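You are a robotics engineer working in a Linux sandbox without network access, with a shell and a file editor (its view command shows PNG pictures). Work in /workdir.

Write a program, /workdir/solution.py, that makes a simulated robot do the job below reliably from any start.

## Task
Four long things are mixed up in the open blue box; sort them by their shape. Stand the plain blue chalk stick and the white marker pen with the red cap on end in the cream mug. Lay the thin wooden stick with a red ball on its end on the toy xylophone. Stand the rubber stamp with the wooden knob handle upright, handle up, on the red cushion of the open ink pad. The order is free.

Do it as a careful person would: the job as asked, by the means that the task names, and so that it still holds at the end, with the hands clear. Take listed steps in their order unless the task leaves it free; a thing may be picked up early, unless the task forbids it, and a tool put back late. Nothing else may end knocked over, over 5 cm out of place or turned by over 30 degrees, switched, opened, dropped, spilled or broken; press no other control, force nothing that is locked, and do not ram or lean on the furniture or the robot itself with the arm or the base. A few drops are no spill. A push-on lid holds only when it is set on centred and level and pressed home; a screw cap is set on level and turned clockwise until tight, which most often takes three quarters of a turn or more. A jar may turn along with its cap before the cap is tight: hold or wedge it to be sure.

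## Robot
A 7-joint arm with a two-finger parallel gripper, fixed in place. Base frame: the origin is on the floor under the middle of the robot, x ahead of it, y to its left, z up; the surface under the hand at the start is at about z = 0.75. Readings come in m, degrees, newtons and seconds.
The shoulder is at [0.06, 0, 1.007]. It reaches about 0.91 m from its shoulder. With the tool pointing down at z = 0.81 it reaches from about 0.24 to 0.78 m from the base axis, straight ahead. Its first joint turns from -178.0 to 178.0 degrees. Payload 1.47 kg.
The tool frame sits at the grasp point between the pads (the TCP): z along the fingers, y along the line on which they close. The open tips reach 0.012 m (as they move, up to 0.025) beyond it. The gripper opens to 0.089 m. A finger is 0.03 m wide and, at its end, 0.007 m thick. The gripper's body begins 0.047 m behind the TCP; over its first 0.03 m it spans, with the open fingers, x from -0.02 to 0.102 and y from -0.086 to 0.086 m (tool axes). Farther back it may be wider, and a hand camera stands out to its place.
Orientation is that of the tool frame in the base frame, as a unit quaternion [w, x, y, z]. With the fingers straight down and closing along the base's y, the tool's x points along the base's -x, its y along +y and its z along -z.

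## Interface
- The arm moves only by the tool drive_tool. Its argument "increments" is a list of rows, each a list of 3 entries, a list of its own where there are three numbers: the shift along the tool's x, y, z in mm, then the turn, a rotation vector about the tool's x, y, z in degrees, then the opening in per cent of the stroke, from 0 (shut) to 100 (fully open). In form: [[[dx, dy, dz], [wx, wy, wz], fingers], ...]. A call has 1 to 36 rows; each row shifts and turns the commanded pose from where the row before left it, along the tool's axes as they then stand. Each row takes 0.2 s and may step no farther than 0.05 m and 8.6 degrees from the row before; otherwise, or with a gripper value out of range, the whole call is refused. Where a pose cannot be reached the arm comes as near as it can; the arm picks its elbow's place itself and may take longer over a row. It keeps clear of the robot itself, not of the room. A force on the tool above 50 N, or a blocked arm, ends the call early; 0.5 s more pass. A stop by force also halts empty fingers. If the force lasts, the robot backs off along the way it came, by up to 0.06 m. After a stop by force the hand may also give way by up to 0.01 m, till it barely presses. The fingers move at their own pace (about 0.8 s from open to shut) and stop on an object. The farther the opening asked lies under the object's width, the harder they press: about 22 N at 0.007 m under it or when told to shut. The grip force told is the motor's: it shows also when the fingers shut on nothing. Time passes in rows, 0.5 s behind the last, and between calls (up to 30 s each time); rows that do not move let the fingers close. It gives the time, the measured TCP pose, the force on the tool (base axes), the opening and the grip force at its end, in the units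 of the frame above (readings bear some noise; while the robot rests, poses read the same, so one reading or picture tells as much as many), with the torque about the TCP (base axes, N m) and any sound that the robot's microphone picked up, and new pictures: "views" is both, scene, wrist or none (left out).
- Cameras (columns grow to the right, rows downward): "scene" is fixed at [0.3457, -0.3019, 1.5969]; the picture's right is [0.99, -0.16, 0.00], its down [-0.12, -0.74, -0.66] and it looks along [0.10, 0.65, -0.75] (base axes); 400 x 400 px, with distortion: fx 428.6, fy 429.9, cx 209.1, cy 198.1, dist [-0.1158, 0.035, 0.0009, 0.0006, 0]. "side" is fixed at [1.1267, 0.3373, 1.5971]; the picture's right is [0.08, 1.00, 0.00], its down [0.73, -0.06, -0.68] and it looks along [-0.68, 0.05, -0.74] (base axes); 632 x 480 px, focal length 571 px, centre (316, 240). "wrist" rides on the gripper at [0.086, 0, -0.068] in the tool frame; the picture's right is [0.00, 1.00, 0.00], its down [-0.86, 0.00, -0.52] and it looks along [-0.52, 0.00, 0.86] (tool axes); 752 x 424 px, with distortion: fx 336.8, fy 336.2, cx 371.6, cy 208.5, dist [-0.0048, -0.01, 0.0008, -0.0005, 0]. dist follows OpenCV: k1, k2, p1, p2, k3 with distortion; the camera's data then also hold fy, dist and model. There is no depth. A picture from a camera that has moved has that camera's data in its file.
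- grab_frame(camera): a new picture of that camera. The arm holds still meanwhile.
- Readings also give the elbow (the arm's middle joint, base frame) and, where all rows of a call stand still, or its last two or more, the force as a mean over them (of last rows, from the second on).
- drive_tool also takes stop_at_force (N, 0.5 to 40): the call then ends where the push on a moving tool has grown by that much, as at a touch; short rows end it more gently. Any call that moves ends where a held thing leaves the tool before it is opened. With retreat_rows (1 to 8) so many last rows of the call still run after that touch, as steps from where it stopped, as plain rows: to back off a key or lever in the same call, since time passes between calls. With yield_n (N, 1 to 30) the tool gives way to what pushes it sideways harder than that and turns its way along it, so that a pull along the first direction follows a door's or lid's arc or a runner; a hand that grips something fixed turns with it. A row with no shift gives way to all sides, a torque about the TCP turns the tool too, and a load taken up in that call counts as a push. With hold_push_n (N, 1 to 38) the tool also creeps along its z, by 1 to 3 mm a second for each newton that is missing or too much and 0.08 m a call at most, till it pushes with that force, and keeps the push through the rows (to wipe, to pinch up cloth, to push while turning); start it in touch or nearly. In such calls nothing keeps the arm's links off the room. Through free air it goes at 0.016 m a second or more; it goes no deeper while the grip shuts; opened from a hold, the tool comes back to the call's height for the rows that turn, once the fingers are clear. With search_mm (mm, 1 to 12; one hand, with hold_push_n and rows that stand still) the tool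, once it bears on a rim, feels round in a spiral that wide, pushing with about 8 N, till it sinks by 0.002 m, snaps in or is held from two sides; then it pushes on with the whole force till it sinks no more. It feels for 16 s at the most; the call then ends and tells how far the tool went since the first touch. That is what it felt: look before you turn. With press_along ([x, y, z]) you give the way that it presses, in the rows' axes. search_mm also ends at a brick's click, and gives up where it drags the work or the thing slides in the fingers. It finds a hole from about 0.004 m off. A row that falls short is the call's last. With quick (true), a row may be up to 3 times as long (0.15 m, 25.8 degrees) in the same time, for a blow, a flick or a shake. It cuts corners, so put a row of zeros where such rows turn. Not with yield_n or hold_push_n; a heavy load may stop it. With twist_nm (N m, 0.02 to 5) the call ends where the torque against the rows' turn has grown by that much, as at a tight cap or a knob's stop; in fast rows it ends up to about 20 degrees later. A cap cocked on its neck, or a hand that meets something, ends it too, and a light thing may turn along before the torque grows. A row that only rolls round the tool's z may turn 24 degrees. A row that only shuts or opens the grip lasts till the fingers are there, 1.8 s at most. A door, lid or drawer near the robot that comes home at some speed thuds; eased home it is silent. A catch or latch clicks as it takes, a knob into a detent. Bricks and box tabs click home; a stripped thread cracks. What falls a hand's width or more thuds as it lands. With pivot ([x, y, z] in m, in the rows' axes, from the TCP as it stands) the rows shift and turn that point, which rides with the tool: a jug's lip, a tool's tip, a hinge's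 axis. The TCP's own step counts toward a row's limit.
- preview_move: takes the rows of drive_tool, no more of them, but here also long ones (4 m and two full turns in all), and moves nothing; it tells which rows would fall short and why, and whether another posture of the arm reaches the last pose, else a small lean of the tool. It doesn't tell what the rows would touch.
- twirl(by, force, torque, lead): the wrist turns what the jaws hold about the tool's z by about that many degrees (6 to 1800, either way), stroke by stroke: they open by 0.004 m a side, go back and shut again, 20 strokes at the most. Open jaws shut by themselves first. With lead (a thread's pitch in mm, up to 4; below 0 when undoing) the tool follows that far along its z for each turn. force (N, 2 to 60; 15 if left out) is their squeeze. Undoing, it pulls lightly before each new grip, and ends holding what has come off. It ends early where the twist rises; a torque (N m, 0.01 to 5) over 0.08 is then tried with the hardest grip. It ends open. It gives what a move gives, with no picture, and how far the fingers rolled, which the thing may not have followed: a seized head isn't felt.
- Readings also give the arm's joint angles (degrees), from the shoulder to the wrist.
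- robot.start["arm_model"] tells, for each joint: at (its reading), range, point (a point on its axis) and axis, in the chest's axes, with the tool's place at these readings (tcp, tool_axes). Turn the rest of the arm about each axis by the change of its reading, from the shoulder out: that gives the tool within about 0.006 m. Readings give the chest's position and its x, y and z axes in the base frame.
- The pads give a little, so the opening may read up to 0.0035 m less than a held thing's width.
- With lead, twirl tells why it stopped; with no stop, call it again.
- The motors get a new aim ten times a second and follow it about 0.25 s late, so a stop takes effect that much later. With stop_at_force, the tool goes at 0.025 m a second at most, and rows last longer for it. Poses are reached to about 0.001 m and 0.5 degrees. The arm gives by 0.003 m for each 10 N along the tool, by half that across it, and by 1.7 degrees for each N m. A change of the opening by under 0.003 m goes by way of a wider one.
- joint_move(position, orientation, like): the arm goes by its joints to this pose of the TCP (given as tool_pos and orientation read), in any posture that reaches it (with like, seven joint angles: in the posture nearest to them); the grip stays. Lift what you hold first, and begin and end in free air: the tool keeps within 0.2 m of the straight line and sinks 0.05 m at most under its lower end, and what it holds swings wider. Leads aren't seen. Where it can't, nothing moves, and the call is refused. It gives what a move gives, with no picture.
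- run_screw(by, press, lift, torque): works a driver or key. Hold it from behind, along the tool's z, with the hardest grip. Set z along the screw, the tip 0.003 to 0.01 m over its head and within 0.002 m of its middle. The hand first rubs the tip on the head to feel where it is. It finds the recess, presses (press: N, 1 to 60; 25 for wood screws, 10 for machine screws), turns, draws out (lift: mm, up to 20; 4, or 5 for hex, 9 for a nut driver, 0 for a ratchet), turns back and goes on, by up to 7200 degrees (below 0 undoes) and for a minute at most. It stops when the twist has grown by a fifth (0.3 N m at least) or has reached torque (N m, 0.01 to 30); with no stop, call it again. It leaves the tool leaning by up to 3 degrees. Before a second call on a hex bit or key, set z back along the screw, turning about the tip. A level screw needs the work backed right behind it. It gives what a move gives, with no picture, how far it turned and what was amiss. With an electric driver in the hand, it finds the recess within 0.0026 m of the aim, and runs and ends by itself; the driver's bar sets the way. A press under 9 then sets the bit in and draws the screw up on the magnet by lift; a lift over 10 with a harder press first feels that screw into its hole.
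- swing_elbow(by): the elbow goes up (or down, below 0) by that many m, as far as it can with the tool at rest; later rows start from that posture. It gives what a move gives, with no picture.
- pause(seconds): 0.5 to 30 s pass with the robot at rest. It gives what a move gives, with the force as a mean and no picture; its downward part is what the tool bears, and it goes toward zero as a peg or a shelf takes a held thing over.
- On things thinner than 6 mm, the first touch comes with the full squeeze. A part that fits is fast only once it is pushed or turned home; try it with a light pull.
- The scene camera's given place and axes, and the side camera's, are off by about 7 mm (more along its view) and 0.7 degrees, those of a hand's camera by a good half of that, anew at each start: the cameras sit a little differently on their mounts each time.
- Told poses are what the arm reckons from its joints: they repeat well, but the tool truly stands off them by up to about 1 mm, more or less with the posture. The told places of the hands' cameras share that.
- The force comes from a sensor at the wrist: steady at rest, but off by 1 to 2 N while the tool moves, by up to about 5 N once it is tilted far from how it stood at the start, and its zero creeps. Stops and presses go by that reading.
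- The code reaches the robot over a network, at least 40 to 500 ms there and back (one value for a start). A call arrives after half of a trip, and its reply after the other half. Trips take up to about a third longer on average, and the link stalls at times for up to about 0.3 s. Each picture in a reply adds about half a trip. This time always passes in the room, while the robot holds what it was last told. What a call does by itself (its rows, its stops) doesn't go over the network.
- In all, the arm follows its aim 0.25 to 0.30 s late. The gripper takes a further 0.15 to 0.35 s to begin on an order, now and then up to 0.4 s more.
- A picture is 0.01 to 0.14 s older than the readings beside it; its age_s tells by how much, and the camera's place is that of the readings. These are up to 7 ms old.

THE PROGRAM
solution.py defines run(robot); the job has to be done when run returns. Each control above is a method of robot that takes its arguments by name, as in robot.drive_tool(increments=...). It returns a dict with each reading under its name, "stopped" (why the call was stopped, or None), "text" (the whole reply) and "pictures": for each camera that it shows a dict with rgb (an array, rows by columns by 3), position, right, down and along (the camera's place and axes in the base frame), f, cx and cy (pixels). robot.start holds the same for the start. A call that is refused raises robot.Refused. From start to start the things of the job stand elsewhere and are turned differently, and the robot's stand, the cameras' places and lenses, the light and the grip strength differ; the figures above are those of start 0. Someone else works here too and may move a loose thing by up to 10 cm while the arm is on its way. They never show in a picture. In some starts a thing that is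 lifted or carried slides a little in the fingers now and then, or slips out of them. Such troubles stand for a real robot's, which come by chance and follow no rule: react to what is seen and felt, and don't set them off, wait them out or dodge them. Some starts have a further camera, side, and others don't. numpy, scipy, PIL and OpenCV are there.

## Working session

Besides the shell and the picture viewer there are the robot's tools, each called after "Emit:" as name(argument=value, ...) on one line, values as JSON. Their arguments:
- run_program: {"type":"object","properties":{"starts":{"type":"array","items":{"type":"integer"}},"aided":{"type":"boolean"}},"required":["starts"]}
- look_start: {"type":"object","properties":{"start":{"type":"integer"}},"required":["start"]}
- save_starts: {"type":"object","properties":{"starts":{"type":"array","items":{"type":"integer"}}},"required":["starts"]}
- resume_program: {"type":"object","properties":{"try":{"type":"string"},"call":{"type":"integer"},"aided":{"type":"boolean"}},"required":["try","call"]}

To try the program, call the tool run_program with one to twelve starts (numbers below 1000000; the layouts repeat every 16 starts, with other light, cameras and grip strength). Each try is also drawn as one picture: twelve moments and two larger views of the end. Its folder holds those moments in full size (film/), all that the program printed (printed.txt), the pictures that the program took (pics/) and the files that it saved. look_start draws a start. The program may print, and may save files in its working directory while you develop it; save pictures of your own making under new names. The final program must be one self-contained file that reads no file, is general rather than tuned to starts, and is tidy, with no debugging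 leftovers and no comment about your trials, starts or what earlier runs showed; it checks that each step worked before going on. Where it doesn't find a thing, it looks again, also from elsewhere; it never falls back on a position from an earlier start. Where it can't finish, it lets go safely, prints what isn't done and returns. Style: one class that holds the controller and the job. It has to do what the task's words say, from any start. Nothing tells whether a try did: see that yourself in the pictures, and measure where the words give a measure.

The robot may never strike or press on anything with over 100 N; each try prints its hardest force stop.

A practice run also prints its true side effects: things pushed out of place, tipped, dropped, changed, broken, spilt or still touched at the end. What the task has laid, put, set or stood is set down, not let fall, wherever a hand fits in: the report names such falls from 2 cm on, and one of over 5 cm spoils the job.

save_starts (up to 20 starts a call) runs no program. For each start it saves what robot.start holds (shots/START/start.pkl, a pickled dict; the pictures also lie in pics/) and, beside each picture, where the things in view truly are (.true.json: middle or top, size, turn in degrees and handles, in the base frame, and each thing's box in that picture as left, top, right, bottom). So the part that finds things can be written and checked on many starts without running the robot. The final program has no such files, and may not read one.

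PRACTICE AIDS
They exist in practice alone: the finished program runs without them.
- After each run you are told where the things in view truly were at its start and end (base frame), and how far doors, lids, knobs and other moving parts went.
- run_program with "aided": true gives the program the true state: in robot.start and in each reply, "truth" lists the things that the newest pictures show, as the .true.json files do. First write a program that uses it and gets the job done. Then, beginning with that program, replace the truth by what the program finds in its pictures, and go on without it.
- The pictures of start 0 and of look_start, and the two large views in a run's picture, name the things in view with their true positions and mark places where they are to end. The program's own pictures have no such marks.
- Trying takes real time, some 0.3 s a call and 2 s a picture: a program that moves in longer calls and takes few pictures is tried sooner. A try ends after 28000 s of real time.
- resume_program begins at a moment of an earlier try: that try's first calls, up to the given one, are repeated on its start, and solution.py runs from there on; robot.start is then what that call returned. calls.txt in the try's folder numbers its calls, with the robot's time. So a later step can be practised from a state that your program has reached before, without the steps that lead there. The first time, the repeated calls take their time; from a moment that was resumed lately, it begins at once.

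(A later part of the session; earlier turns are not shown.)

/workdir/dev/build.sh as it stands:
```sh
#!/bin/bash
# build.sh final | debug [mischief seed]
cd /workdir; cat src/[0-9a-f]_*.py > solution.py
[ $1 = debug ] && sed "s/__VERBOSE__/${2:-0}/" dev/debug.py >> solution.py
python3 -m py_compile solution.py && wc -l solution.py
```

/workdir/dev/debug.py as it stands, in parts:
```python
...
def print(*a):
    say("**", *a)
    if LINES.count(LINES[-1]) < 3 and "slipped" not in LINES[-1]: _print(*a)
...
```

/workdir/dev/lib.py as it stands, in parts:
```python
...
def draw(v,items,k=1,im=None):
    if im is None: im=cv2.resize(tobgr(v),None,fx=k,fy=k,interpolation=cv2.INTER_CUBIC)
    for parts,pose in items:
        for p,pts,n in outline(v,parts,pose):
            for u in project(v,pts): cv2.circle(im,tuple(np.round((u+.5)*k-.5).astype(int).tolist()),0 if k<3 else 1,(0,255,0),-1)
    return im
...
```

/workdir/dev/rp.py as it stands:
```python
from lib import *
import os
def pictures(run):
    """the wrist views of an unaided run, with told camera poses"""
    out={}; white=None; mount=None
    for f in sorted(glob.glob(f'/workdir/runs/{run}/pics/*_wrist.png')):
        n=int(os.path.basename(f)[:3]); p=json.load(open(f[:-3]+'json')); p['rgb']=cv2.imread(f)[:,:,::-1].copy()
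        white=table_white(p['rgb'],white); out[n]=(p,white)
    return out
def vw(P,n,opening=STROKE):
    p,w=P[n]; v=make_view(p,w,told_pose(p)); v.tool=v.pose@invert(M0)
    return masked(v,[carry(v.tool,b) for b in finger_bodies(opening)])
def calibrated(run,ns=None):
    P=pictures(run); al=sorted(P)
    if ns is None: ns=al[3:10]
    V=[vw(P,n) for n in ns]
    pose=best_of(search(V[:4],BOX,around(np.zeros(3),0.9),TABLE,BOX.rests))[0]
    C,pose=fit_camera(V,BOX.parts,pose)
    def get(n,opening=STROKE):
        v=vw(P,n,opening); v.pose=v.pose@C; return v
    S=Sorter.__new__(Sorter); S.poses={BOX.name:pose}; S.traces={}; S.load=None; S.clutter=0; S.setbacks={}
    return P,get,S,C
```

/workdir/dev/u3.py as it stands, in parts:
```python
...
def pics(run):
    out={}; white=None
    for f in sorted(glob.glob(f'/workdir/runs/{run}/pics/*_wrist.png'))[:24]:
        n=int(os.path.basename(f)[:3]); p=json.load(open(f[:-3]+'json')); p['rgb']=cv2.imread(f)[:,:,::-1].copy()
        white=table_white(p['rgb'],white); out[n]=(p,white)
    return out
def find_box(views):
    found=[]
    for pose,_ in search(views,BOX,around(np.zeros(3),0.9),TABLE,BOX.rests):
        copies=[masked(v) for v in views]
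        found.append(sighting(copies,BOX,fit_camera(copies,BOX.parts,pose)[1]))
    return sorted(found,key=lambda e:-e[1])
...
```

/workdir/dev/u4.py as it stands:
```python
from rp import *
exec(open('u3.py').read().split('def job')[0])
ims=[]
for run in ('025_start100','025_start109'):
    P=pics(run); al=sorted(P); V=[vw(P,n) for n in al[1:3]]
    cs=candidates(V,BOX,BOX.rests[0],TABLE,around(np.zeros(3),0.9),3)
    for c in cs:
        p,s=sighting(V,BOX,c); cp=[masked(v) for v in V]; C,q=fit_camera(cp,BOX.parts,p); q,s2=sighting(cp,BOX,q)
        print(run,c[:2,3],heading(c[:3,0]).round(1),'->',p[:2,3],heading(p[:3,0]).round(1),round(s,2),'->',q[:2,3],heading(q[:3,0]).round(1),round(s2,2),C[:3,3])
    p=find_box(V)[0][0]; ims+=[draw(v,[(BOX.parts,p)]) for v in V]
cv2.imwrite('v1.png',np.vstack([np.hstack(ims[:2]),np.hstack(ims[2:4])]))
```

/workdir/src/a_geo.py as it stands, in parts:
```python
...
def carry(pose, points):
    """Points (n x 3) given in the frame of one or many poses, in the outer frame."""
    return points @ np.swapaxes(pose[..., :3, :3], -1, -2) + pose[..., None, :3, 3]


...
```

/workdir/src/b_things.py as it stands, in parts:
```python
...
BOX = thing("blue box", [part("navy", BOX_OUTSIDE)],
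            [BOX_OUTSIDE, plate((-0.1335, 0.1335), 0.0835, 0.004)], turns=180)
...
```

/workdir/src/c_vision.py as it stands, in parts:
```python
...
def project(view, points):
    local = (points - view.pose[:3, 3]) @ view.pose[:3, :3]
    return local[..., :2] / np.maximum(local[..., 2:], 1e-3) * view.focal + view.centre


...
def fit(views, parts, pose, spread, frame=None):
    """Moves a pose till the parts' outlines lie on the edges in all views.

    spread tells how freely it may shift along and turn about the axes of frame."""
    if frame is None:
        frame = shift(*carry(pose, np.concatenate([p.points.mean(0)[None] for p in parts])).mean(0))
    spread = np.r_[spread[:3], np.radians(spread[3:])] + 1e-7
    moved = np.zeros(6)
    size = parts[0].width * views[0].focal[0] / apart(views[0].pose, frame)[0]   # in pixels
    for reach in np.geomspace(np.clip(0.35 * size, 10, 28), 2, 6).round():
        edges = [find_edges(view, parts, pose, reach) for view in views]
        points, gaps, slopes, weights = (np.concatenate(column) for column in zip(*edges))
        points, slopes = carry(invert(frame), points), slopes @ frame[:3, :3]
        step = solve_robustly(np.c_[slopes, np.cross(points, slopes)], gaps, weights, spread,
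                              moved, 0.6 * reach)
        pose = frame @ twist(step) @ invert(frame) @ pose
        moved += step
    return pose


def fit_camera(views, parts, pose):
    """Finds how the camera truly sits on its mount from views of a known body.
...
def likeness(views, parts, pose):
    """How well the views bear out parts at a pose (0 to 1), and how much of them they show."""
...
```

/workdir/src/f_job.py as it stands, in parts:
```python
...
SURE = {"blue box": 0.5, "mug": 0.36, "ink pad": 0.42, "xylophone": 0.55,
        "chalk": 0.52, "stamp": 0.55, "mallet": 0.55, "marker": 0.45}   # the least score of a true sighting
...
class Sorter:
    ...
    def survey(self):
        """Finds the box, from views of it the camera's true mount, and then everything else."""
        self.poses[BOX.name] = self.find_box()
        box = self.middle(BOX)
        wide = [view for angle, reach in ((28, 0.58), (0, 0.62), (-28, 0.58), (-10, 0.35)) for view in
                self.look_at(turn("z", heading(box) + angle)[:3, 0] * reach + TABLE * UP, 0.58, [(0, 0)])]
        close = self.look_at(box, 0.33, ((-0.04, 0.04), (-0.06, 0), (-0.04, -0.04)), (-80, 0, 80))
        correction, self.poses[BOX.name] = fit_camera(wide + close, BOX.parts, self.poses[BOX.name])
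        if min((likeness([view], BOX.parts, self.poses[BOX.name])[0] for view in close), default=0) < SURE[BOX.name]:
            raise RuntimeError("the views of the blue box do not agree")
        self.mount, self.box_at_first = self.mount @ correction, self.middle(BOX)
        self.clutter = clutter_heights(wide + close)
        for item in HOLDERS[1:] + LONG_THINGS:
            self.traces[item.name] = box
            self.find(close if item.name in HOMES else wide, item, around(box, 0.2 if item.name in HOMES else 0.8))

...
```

View /workdir/dev/v1.png

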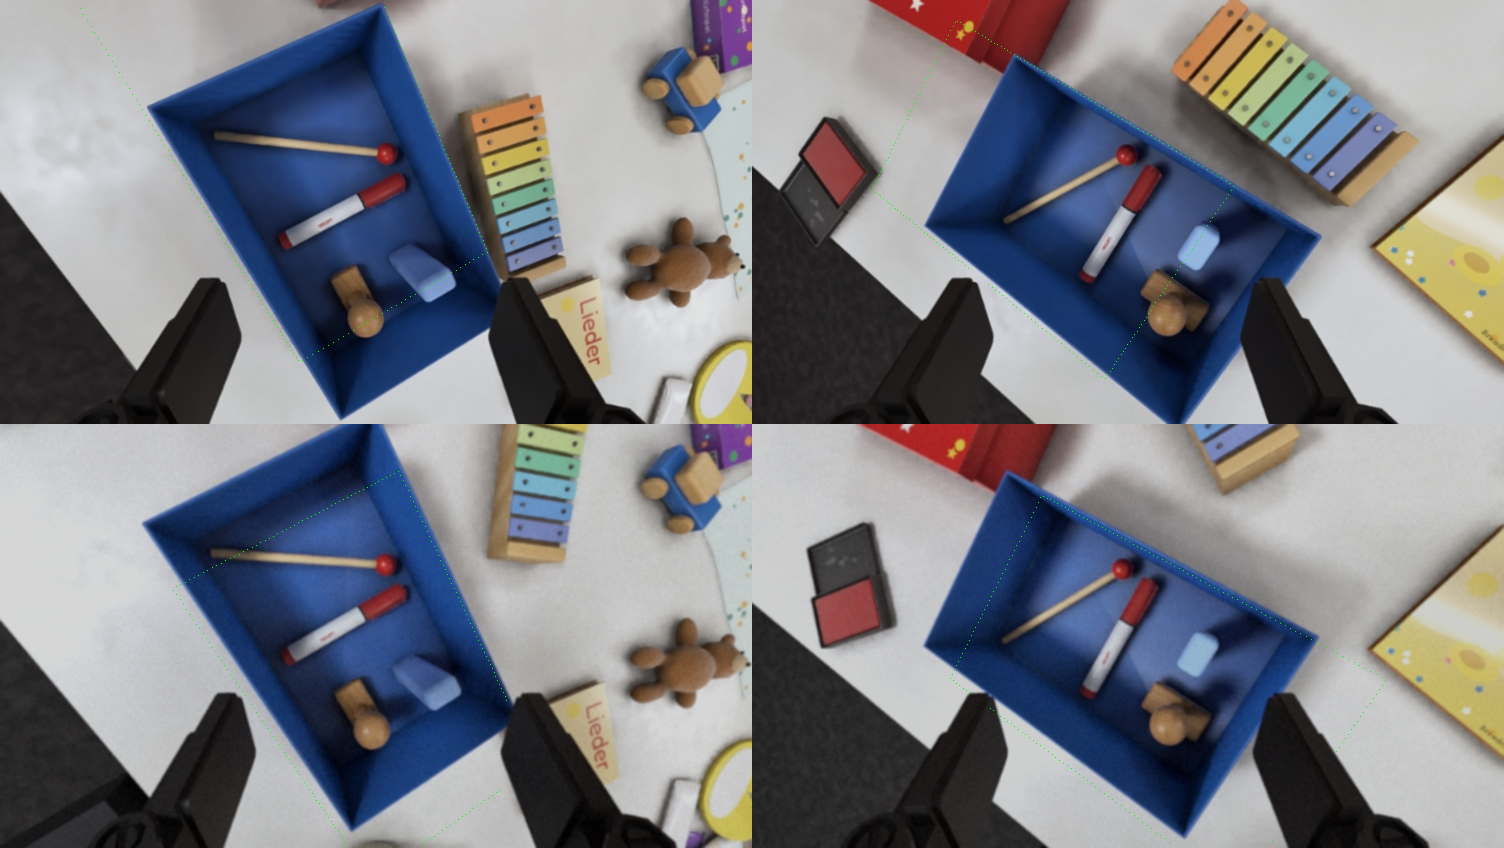

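```bash
cd /workdir; python3 - <<'E'
f='/workdir/src/c_vision.py'
import glob
f=[g for g in glob.glob('/workdir/src/*.py') if 'np.clip(0.35 * size, 10, 28)' in open(g).read()][0]
s=open(f).read()
s=s.replace('''    for reach in np.geomspace(np.clip(0.35 * size, 10, 28), 2, 6).round():
''','''    for reach in np.geomspace(np.clip(0.35 * size, 10, 80 if parts is BOX.parts else 28), 2, 6).round():
''')
open(f,'w').write(s)
E
cd dev; OMP_NUM_THREADS=1 python3 u4.py; sed -i 's/Pool(4)/Pool(2)/' u3.py; time OMP_NUM_THREADS=1 python3 u3.py '032_*' '025_*' '027_*' 2>&1 | cut -c1-170
```

```text
025_start100 [0.4552 0.2841] 101.1 -> [0.4999 0.2984] 90.7 0.64 -> [0.4999 0.2996] 90.2 0.89 [ 0.0025  0.     -0.0044]
025_start100 [0.5331 0.3946] 69.2 -> [0.5012 0.4113] 88.9 0.3 -> [0.4968 0.4584] 90.2 0.41 [ 0.      0.0024 -0.0041]
025_start100 [0.4671 0.4314] 108.2 -> [0.4997 0.4606] 90.7 0.33 -> [0.4955 0.458 ] 90.2 0.41 [-0.0008  0.0036 -0.0042]
025_start109 [0.4047 0.2254] 99.4 -> [0.455  0.2494] 90.4 0.43 -> [0.448  0.2492] 89.9 0.9 [-0.0018  0.0028 -0.0051]
025_start109 [0.4925 0.281 ] 67.1 -> [0.4552 0.2493] 90.3 0.44 -> [0.448  0.2492] 89.9 0.9 [-0.0018  0.0028 -0.0051]
025_start109 [0.4309 0.2067] 78.3 -> [0.4551 0.2493] 90.3 0.44 -> [0.448  0.2492] 89.9 0.9 [-0.0018  0.0028 -0.0051]
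032_start305 0.93 min 0.94 d 0.0mm | C=[-3. -5. -0.] | 0.93 min 0.93 d 0.1mm | 0.92 min 0.93 d 0.2mm | 0.93 min 0.94 d 0.2mm
032_start307 0.93 min 0.87 d 0.0mm | C=[ 0.  2. -4.] | 0.93 min 0.87 d 0.2mm | 0.93 min 0.87 d 0.2mm | 0.93 min 0.87 d 0.1mm
032_start308 0.91 min 0.90 d 0.0mm | C=[-0. -0.  5.] | 0.91 min 0.90 d 0.2mm | 0.91 min 0.90 d 0.1mm | 0.91 min 0.90 d 0.1mm
032_start310 0.93 min 0.66 d 0.0mm | C=[-2. -3.  6.] | 0.93 min 0.66 d 0.1mm | 0.93 min 0.66 d 0.2mm | 0.93 min 0.66 d 0.2mm
032_start311 0.90 min 0.90 d 0.0mm | C=[ 2.  0. -5.] | 0.90 min 0.90 d 0.4mm | 0.90 min 0.90 d 0.2mm | 0.90 min 0.90 d 0.3mm
032_start312 0.94 min 0.90 d 0.0mm | C=[ 3. -2.  4.] | 0.94 min 0.90 d 0.1mm | 0.93 min 0.90 d 0.4mm | 0.94 min 0.90 d 0.2mm
032_start313 0.92 min 0.91 d 0.0mm | C=[-3.  0.  5.] | 0.92 min 0.91 d 0.1mm | 0.92 min 0.91 d 0.2mm | 0.92 min 0.91 d 0.2mm
032_start314 0.91 min 0.90 d 0.0mm | C=[-1.  4. -8.] | 0.91 min 0.90 d 0.2mm | 0.90 min 0.89 d 0.1mm | 0.91 min 0.90 d 0.2mm
032_start315 0.75 min 0.71 d 0.0mm | C=[-2. -2. -1.] | 0.75 min 0.71 d 0.1mm | 0.74 min 0.71 d 0.2mm | 0.75 min 0.71 d 0.1mm
032_start317 0.91 min 0.90 d 0.0mm | C=[ -5.   1. -10.] | 0.91 min 0.90 d 0.5mm | 0.91 min 0.90 d 0.2mm | 0.91 min 0.90 d 0.3mm
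032_start318 0.90 min 0.93 d 0.0mm | C=[ 1. -3. -5.] | 0.90 min 0.93 d 0.1mm | 0.90 min 0.93 d 0.1mm | 0.90 min 0.93 d 0.1mm
032_start319 0.91 min 0.90 d 0.0mm | C=[0. 1. 2.] | 0.91 min 0.90 d 0.3mm | 0.91 min 0.90 d 0.2mm | 0.91 min 0.90 d 0.1mm
025_start100 0.89 min 0.94 d 0.0mm | C=[ 4. -1. -2.] | 0.89 min 0.94 d 0.1mm | 0.89 min 0.94 d 0.4mm | 0.89 min 0.94 d 0.1mm
025_start101 0.91 min 0.89 d 0.0mm | C=[-1.  3.  5.] | 0.91 min 0.89 d 0.5mm | 0.91 min 0.89 d 0.4mm | 0.91 min 0.89 d 0.2mm
025_start102 0.94 min 0.91 d 0.0mm | C=[ 3. -1. -3.] | 0.94 min 0.91 d 0.2mm | 0.94 min 0.91 d 0.1mm | 0.94 min 0.91 d 0.2mm
025_start103 0.92 min 0.91 d 0.0mm | C=[-2. -3.  3.] | 0.92 min 0.91 d 0.1mm | 0.92 min 0.91 d 0.2mm | 0.92 min 0.91 d 0.1mm
025_start104 0.93 min 0.91 d 0.0mm | C=[0. 1. 7.] | 0.93 min 0.91 d 0.4mm | 0.93 min 0.91 d 0.1mm | 0.93 min 0.91 d 0.2mm
025_start105 0.91 min 0.91 d 0.0mm | C=[ 1. -1.  1.] | 0.91 min 0.91 d 0.3mm | 0.91 min 0.91 d 0.1mm | 0.91 min 0.91 d 0.2mm
025_start106 0.90 min 0.93 d 0.0mm | C=[ 2.  2. -8.] | 0.90 min 0.92 d 0.3mm | 0.90 min 0.92 d 0.1mm | 0.90 min 0.93 d 0.2mm
025_start107 0.92 min 0.89 d 0.0mm | C=[-1.  4. -2.] | 0.92 min 0.89 d 0.1mm | 0.92 min 0.89 d 0.2mm | 0.92 min 0.89 d 0.2mm
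025_start108 0.92 min 0.90 d 0.0mm | C=[-1. -0. -2.] | 0.92 min 0.90 d 0.1mm | 0.92 min 0.90 d 0.1mm | 0.92 min 0.90 d 0.1mm
025_start109 0.90 min 0.74 d 0.0mm | C=[-1.  1. -4.] | 0.90 min 0.74 d 0.3mm | 0.89 min 0.74 d 0.3mm | 0.90 min 0.74 d 0.2mm
025_start110 0.89 min 0.89 d 0.0mm | C=[-4.  2. -3.] | 0.89 min 0.89 d 0.1mm | 0.89 min 0.89 d 0.1mm | 0.89 min 0.89 d 0.2mm
025_start111 0.92 min 0.43 d 0.0mm | C=[-1. -1. -4.] | 0.92 min 0.44 d 0.3mm | 0.92 min 0.44 d 0.2mm | 0.92 min 0.44 d 0.1mm
027_start204 0.92 min 0.90 d 0.0mm | C=[3. 2. 4.] | 0.91 min 0.90 d 0.3mm | 0.92 min 0.90 d 0.3mm | 0.92 min 0.90 d 0.2mm
027_start205 0.91 min 0.90 d 0.0mm | C=[-1.  2. -0.] | 0.92 min 0.90 d 0.2mm | 0.91 min 0.90 d 0.0mm | 0.92 min 0.90 d 0.1mm
027_start206 0.92 min 0.90 d 0.0mm | C=[-0.  2. -1.] | 0.92 min 0.90 d 0.1mm | 0.92 min 0.90 d 0.2mm | 0.92 min 0.90 d 0.1mm
027_start207 0.90 min 0.90 d 0.0mm | C=[ 0. -2.  3.] | 0.91 min 0.90 d 0.5mm | 0.90 min 0.90 d 0.2mm | 0.90 min 0.90 d 0.1mm
027_start208 0.93 min 0.91 d 0.0mm | C=[-4. -1.  7.] | 0.92 min 0.91 d 0.2mm | 0.92 min 0.91 d 0.3mm | 0.93 min 0.90 d 0.6mm
027_start209 0.92 min 0.90 d 0.0mm | C=[-4. -1.  2.] | 0.92 min 0.90 d 0.1mm | 0.92 min 0.90 d 0.2mm | 0.92 min 0.90 d 0.2mm
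027_start210 0.88 min 0.90 d 0.0mm | C=[ 4. -5. -0.] | 0.88 min 0.90 d 0.2mm | 0.89 min 0.90 d 0.1mm | 0.89 min 0.90 d 0.4mm
027_start211 0.89 min 0.92 d 0.0mm | C=[-6. -6. -2.] | 0.89 min 0.92 d 0.2mm | 0.89 min 0.92 d 0.1mm | 0.89 min 0.92 d 0.2mm
027_start212 0.92 min 0.90 d 0.0mm | C=[ 1. -5.  8.] | 0.92 min 0.90 d 0.2mm | 0.91 min 0.90 d 0.2mm | 0.61 min 0.90 d 0.4mm
027_start214 0.94 min 0.90 d 0.0mm | C=[0. 3. 2.] | 0.94 min 0.90 d 0.1mm | 0.94 min 0.90 d 0.1mm | 0.94 min 0.90 d 0.1mm
027_start216 0.92 min 0.90 d 0.0mm | C=[2. 2. 2.] | 0.92 min 0.90 d 0.3mm | 0.92 min 0.90 d 0.3mm | 0.92 min 0.90 d 0.3mm
027_start217 0.90 min 0.29 d 0.0mm | C=[-0.  3. -7.] | 0.90 min 0.30 d 0.1mm | 0.90 min 0.29 d 0.3mm | 0.90 min 0.28 d 0.4mm
real	0m31.978s
user	0m59.396s
sys	0m2.342s
```

```bash
cd /workdir/dev; cat > u5.py <<'E'
from rp import *
exec(open('u3.py').read().split('def job')[0])
ims=[]
for run in ('025_start111','027_start217','032_start310','032_start315'):
    P=pics(run); al=sorted(P); f=find_box([vw(P,n) for n in al[1:3]]); V=[vw(P,n) for n in al[3:10]]
    C,pose=fit_camera(V,BOX.parts,f[0][0]); L=[likeness([v],BOX.parts,pose) for v in V]; print(run,np.round(L,2).tolist())
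    k=4+int(np.argmin([l[0] for l in L[4:]])); im=draw(V[k],[(BOX.parts,pose)])
    for u in project(V[k],carry(pose,BOX.parts[0].probes)): cv2.circle(im,tuple(u.astype(int).tolist()),3,(0,0,255),-1)
    ims.append(im)
cv2.imwrite('v1.png',np.vstack([np.hstack(ims[:2]),np.hstack(ims[2:4])]))
E
OMP_NUM_THREADS=1 python3 u5.py
```

```text
025_start111 [[0.86, 1.0], [0.95, 1.0], [0.93, 1.0], [0.9, 1.0], [0.47, 0.75], [0.43, 0.67], [0.94, 1.0]]
027_start217 [[0.91, 1.0], [0.95, 1.0], [0.85, 1.0], [0.9, 1.0], [0.42, 0.75], [0.29, 0.75], [0.85, 1.0]]
032_start310 [[0.9, 0.92], [0.9, 0.92], [0.87, 1.0], [0.95, 1.0], [0.72, 0.92], [0.94, 1.0], [0.66, 0.75]]
032_start315 [[0.94, 0.92], [0.91, 1.0], [0.63, 0.67], [0.93, 1.0], [0.71, 1.0], [0.74, 1.0], [0.91, 1.0]]
```

View /workdir/dev/v1.png

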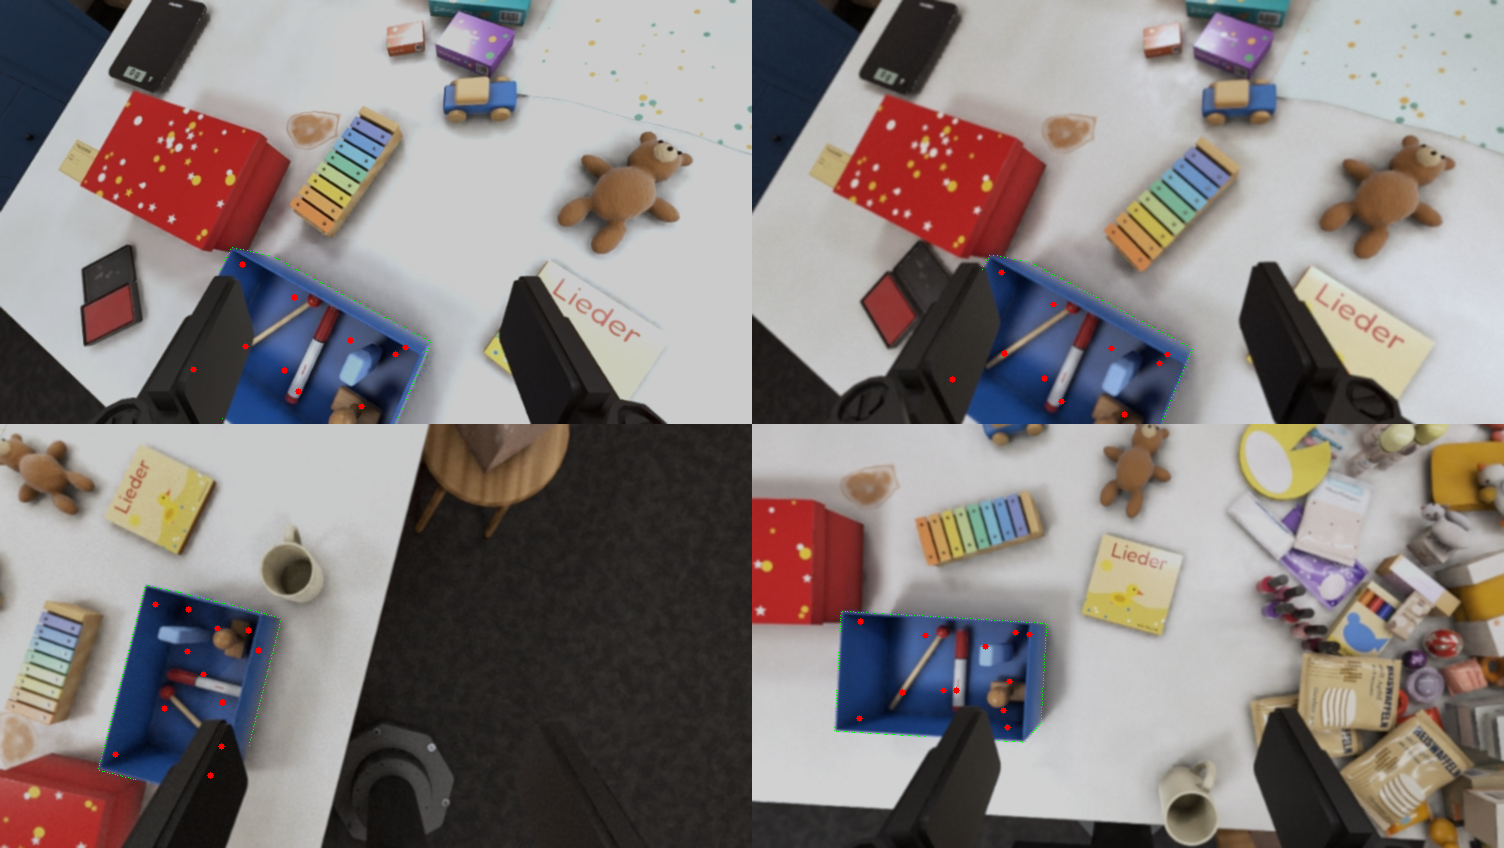

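```bash
cd /workdir; python3 - <<'E'
f='/workdir/src/f_job.py'; s=open(f).read()
old='''        if min((likeness([view], BOX.parts, self.poses[BOX.name])[0] for view in close), default=0) < SURE[BOX.name]:
'''
assert old in s
s=s.replace(old,'''        if not close or likeness(close, BOX.parts, self.poses[BOX.name])[0] < SURE[BOX.name]:
''')
open(f,'w').write(s)
E
dev/build.sh final; awk 'length>120' solution.py; cd dev; head -30 t18.py; sed -n 1,70p fake.py | cut -c1-200
```

```text
1555 solution.py
from t5 import *
arm,P0=poses_of(0); rng=np.random.default_rng(int(sys.argv[1]))
def at(r,b,y): return turn('z',b)@shift(r,0,.75)@turn('z',y-b)
for n in range(40):
    while True:
        box=at(rng.uniform(.5,.62),rng.uniform(-45,42),-90+rng.choice([0,0,0,-45,45,90,180,-20,20]))
        P={k:box@invert(P0[BOX.name])@v for k,v in P0.items()}; ok=True
        for it,lo,hi in((MUG,.24,.75),(PAD,.33,.9),(XYLOPHONE,.45,.84)):
            for _ in range(300):
                T=at(rng.uniform(lo,hi),rng.uniform(-70,72),rng.uniform(0,360)); pts=carry(T,skin(it.bodies[:1],.01))
                if np.linalg.norm(T[:2,3]-box[:2,3])<.55 and T[0,3]>.22 and not any(over(carry(P[o.name],o.bodies[0]),pts,.035).any() for o in HOLDERS[:HOLDERS.index(it) if 0 else [h.name for h in HOLDERS].index(it.name)]): break
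            P[it.name]=T
        break
    out=[]; t0=time.time()
    for it in LONG_THINGS:
      for k in range(4):
        w=world_for(arm,P,it); H=grasps(w,it,P[it.name]); r=plan(w,it,H)
        if not r: out.append(it.name+':NOPLAN'); break
        P[it.name]=r[1]
        if r[2]: out.append(f'{it.name[:3]}{k}'); break
      else: out.append(it.name+':LOOP')
    f=lambda k: f'{P[k][0,3]:.2f},{P[k][1,3]:.2f},y{heading(P[k][:3,0]):.0f}'
    print(' '.join(out),f'{time.time()-t0:.0f}s','box',f(BOX.name),'mug',f('mug'),'pad',f('ink pad'),'xyl',f('xylophone'),flush=True)
from lib import *
class Refused(Exception): pass
class Fake:
    Refused=Refused
    def __init__(s,S): s.S=S; s.n=0
    def at(s,T,q): 
        s.n+=1; return dict(tool_pos=T[:3,3],orientation=np.roll(Rotation.from_matrix(T[:3,:3]).as_quat(),1),stopped=None,gripper_width=s.S.opening,**{'joint angles':np.array(q)})
    def joint_move(s,position,orientation,like): return s.at(tool_of(dict(tool_pos=position,orientation=orientation)),like)
    def drive_tool(s,increments,**k):
        T=s.S.tool
        for r in increments: T=T@twist(np.r_[np.array(r[0])/1e3,np.radians(r[1])])
        return s.at(T,postures(s.S.arm,T[None])[0][0])
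def faked(L,n):
    e=L['log'][n]; S=sorter(e.get('after',e['poses']),e); S.arm=make_arm(L['start']['arm_model'],np.array(L['start']['chest position'])); S.mount=L['log'][-1]['mount']; S.clutter=L['clutter']
    S.opening=max(e['width'],.02); S.width=.01; S.robot=Fake(S); S.reading=S.robot.at(e['tool'],postures(S.arm,e['tool'][None])[0][0]); S.look=lambda: 1; return S
```

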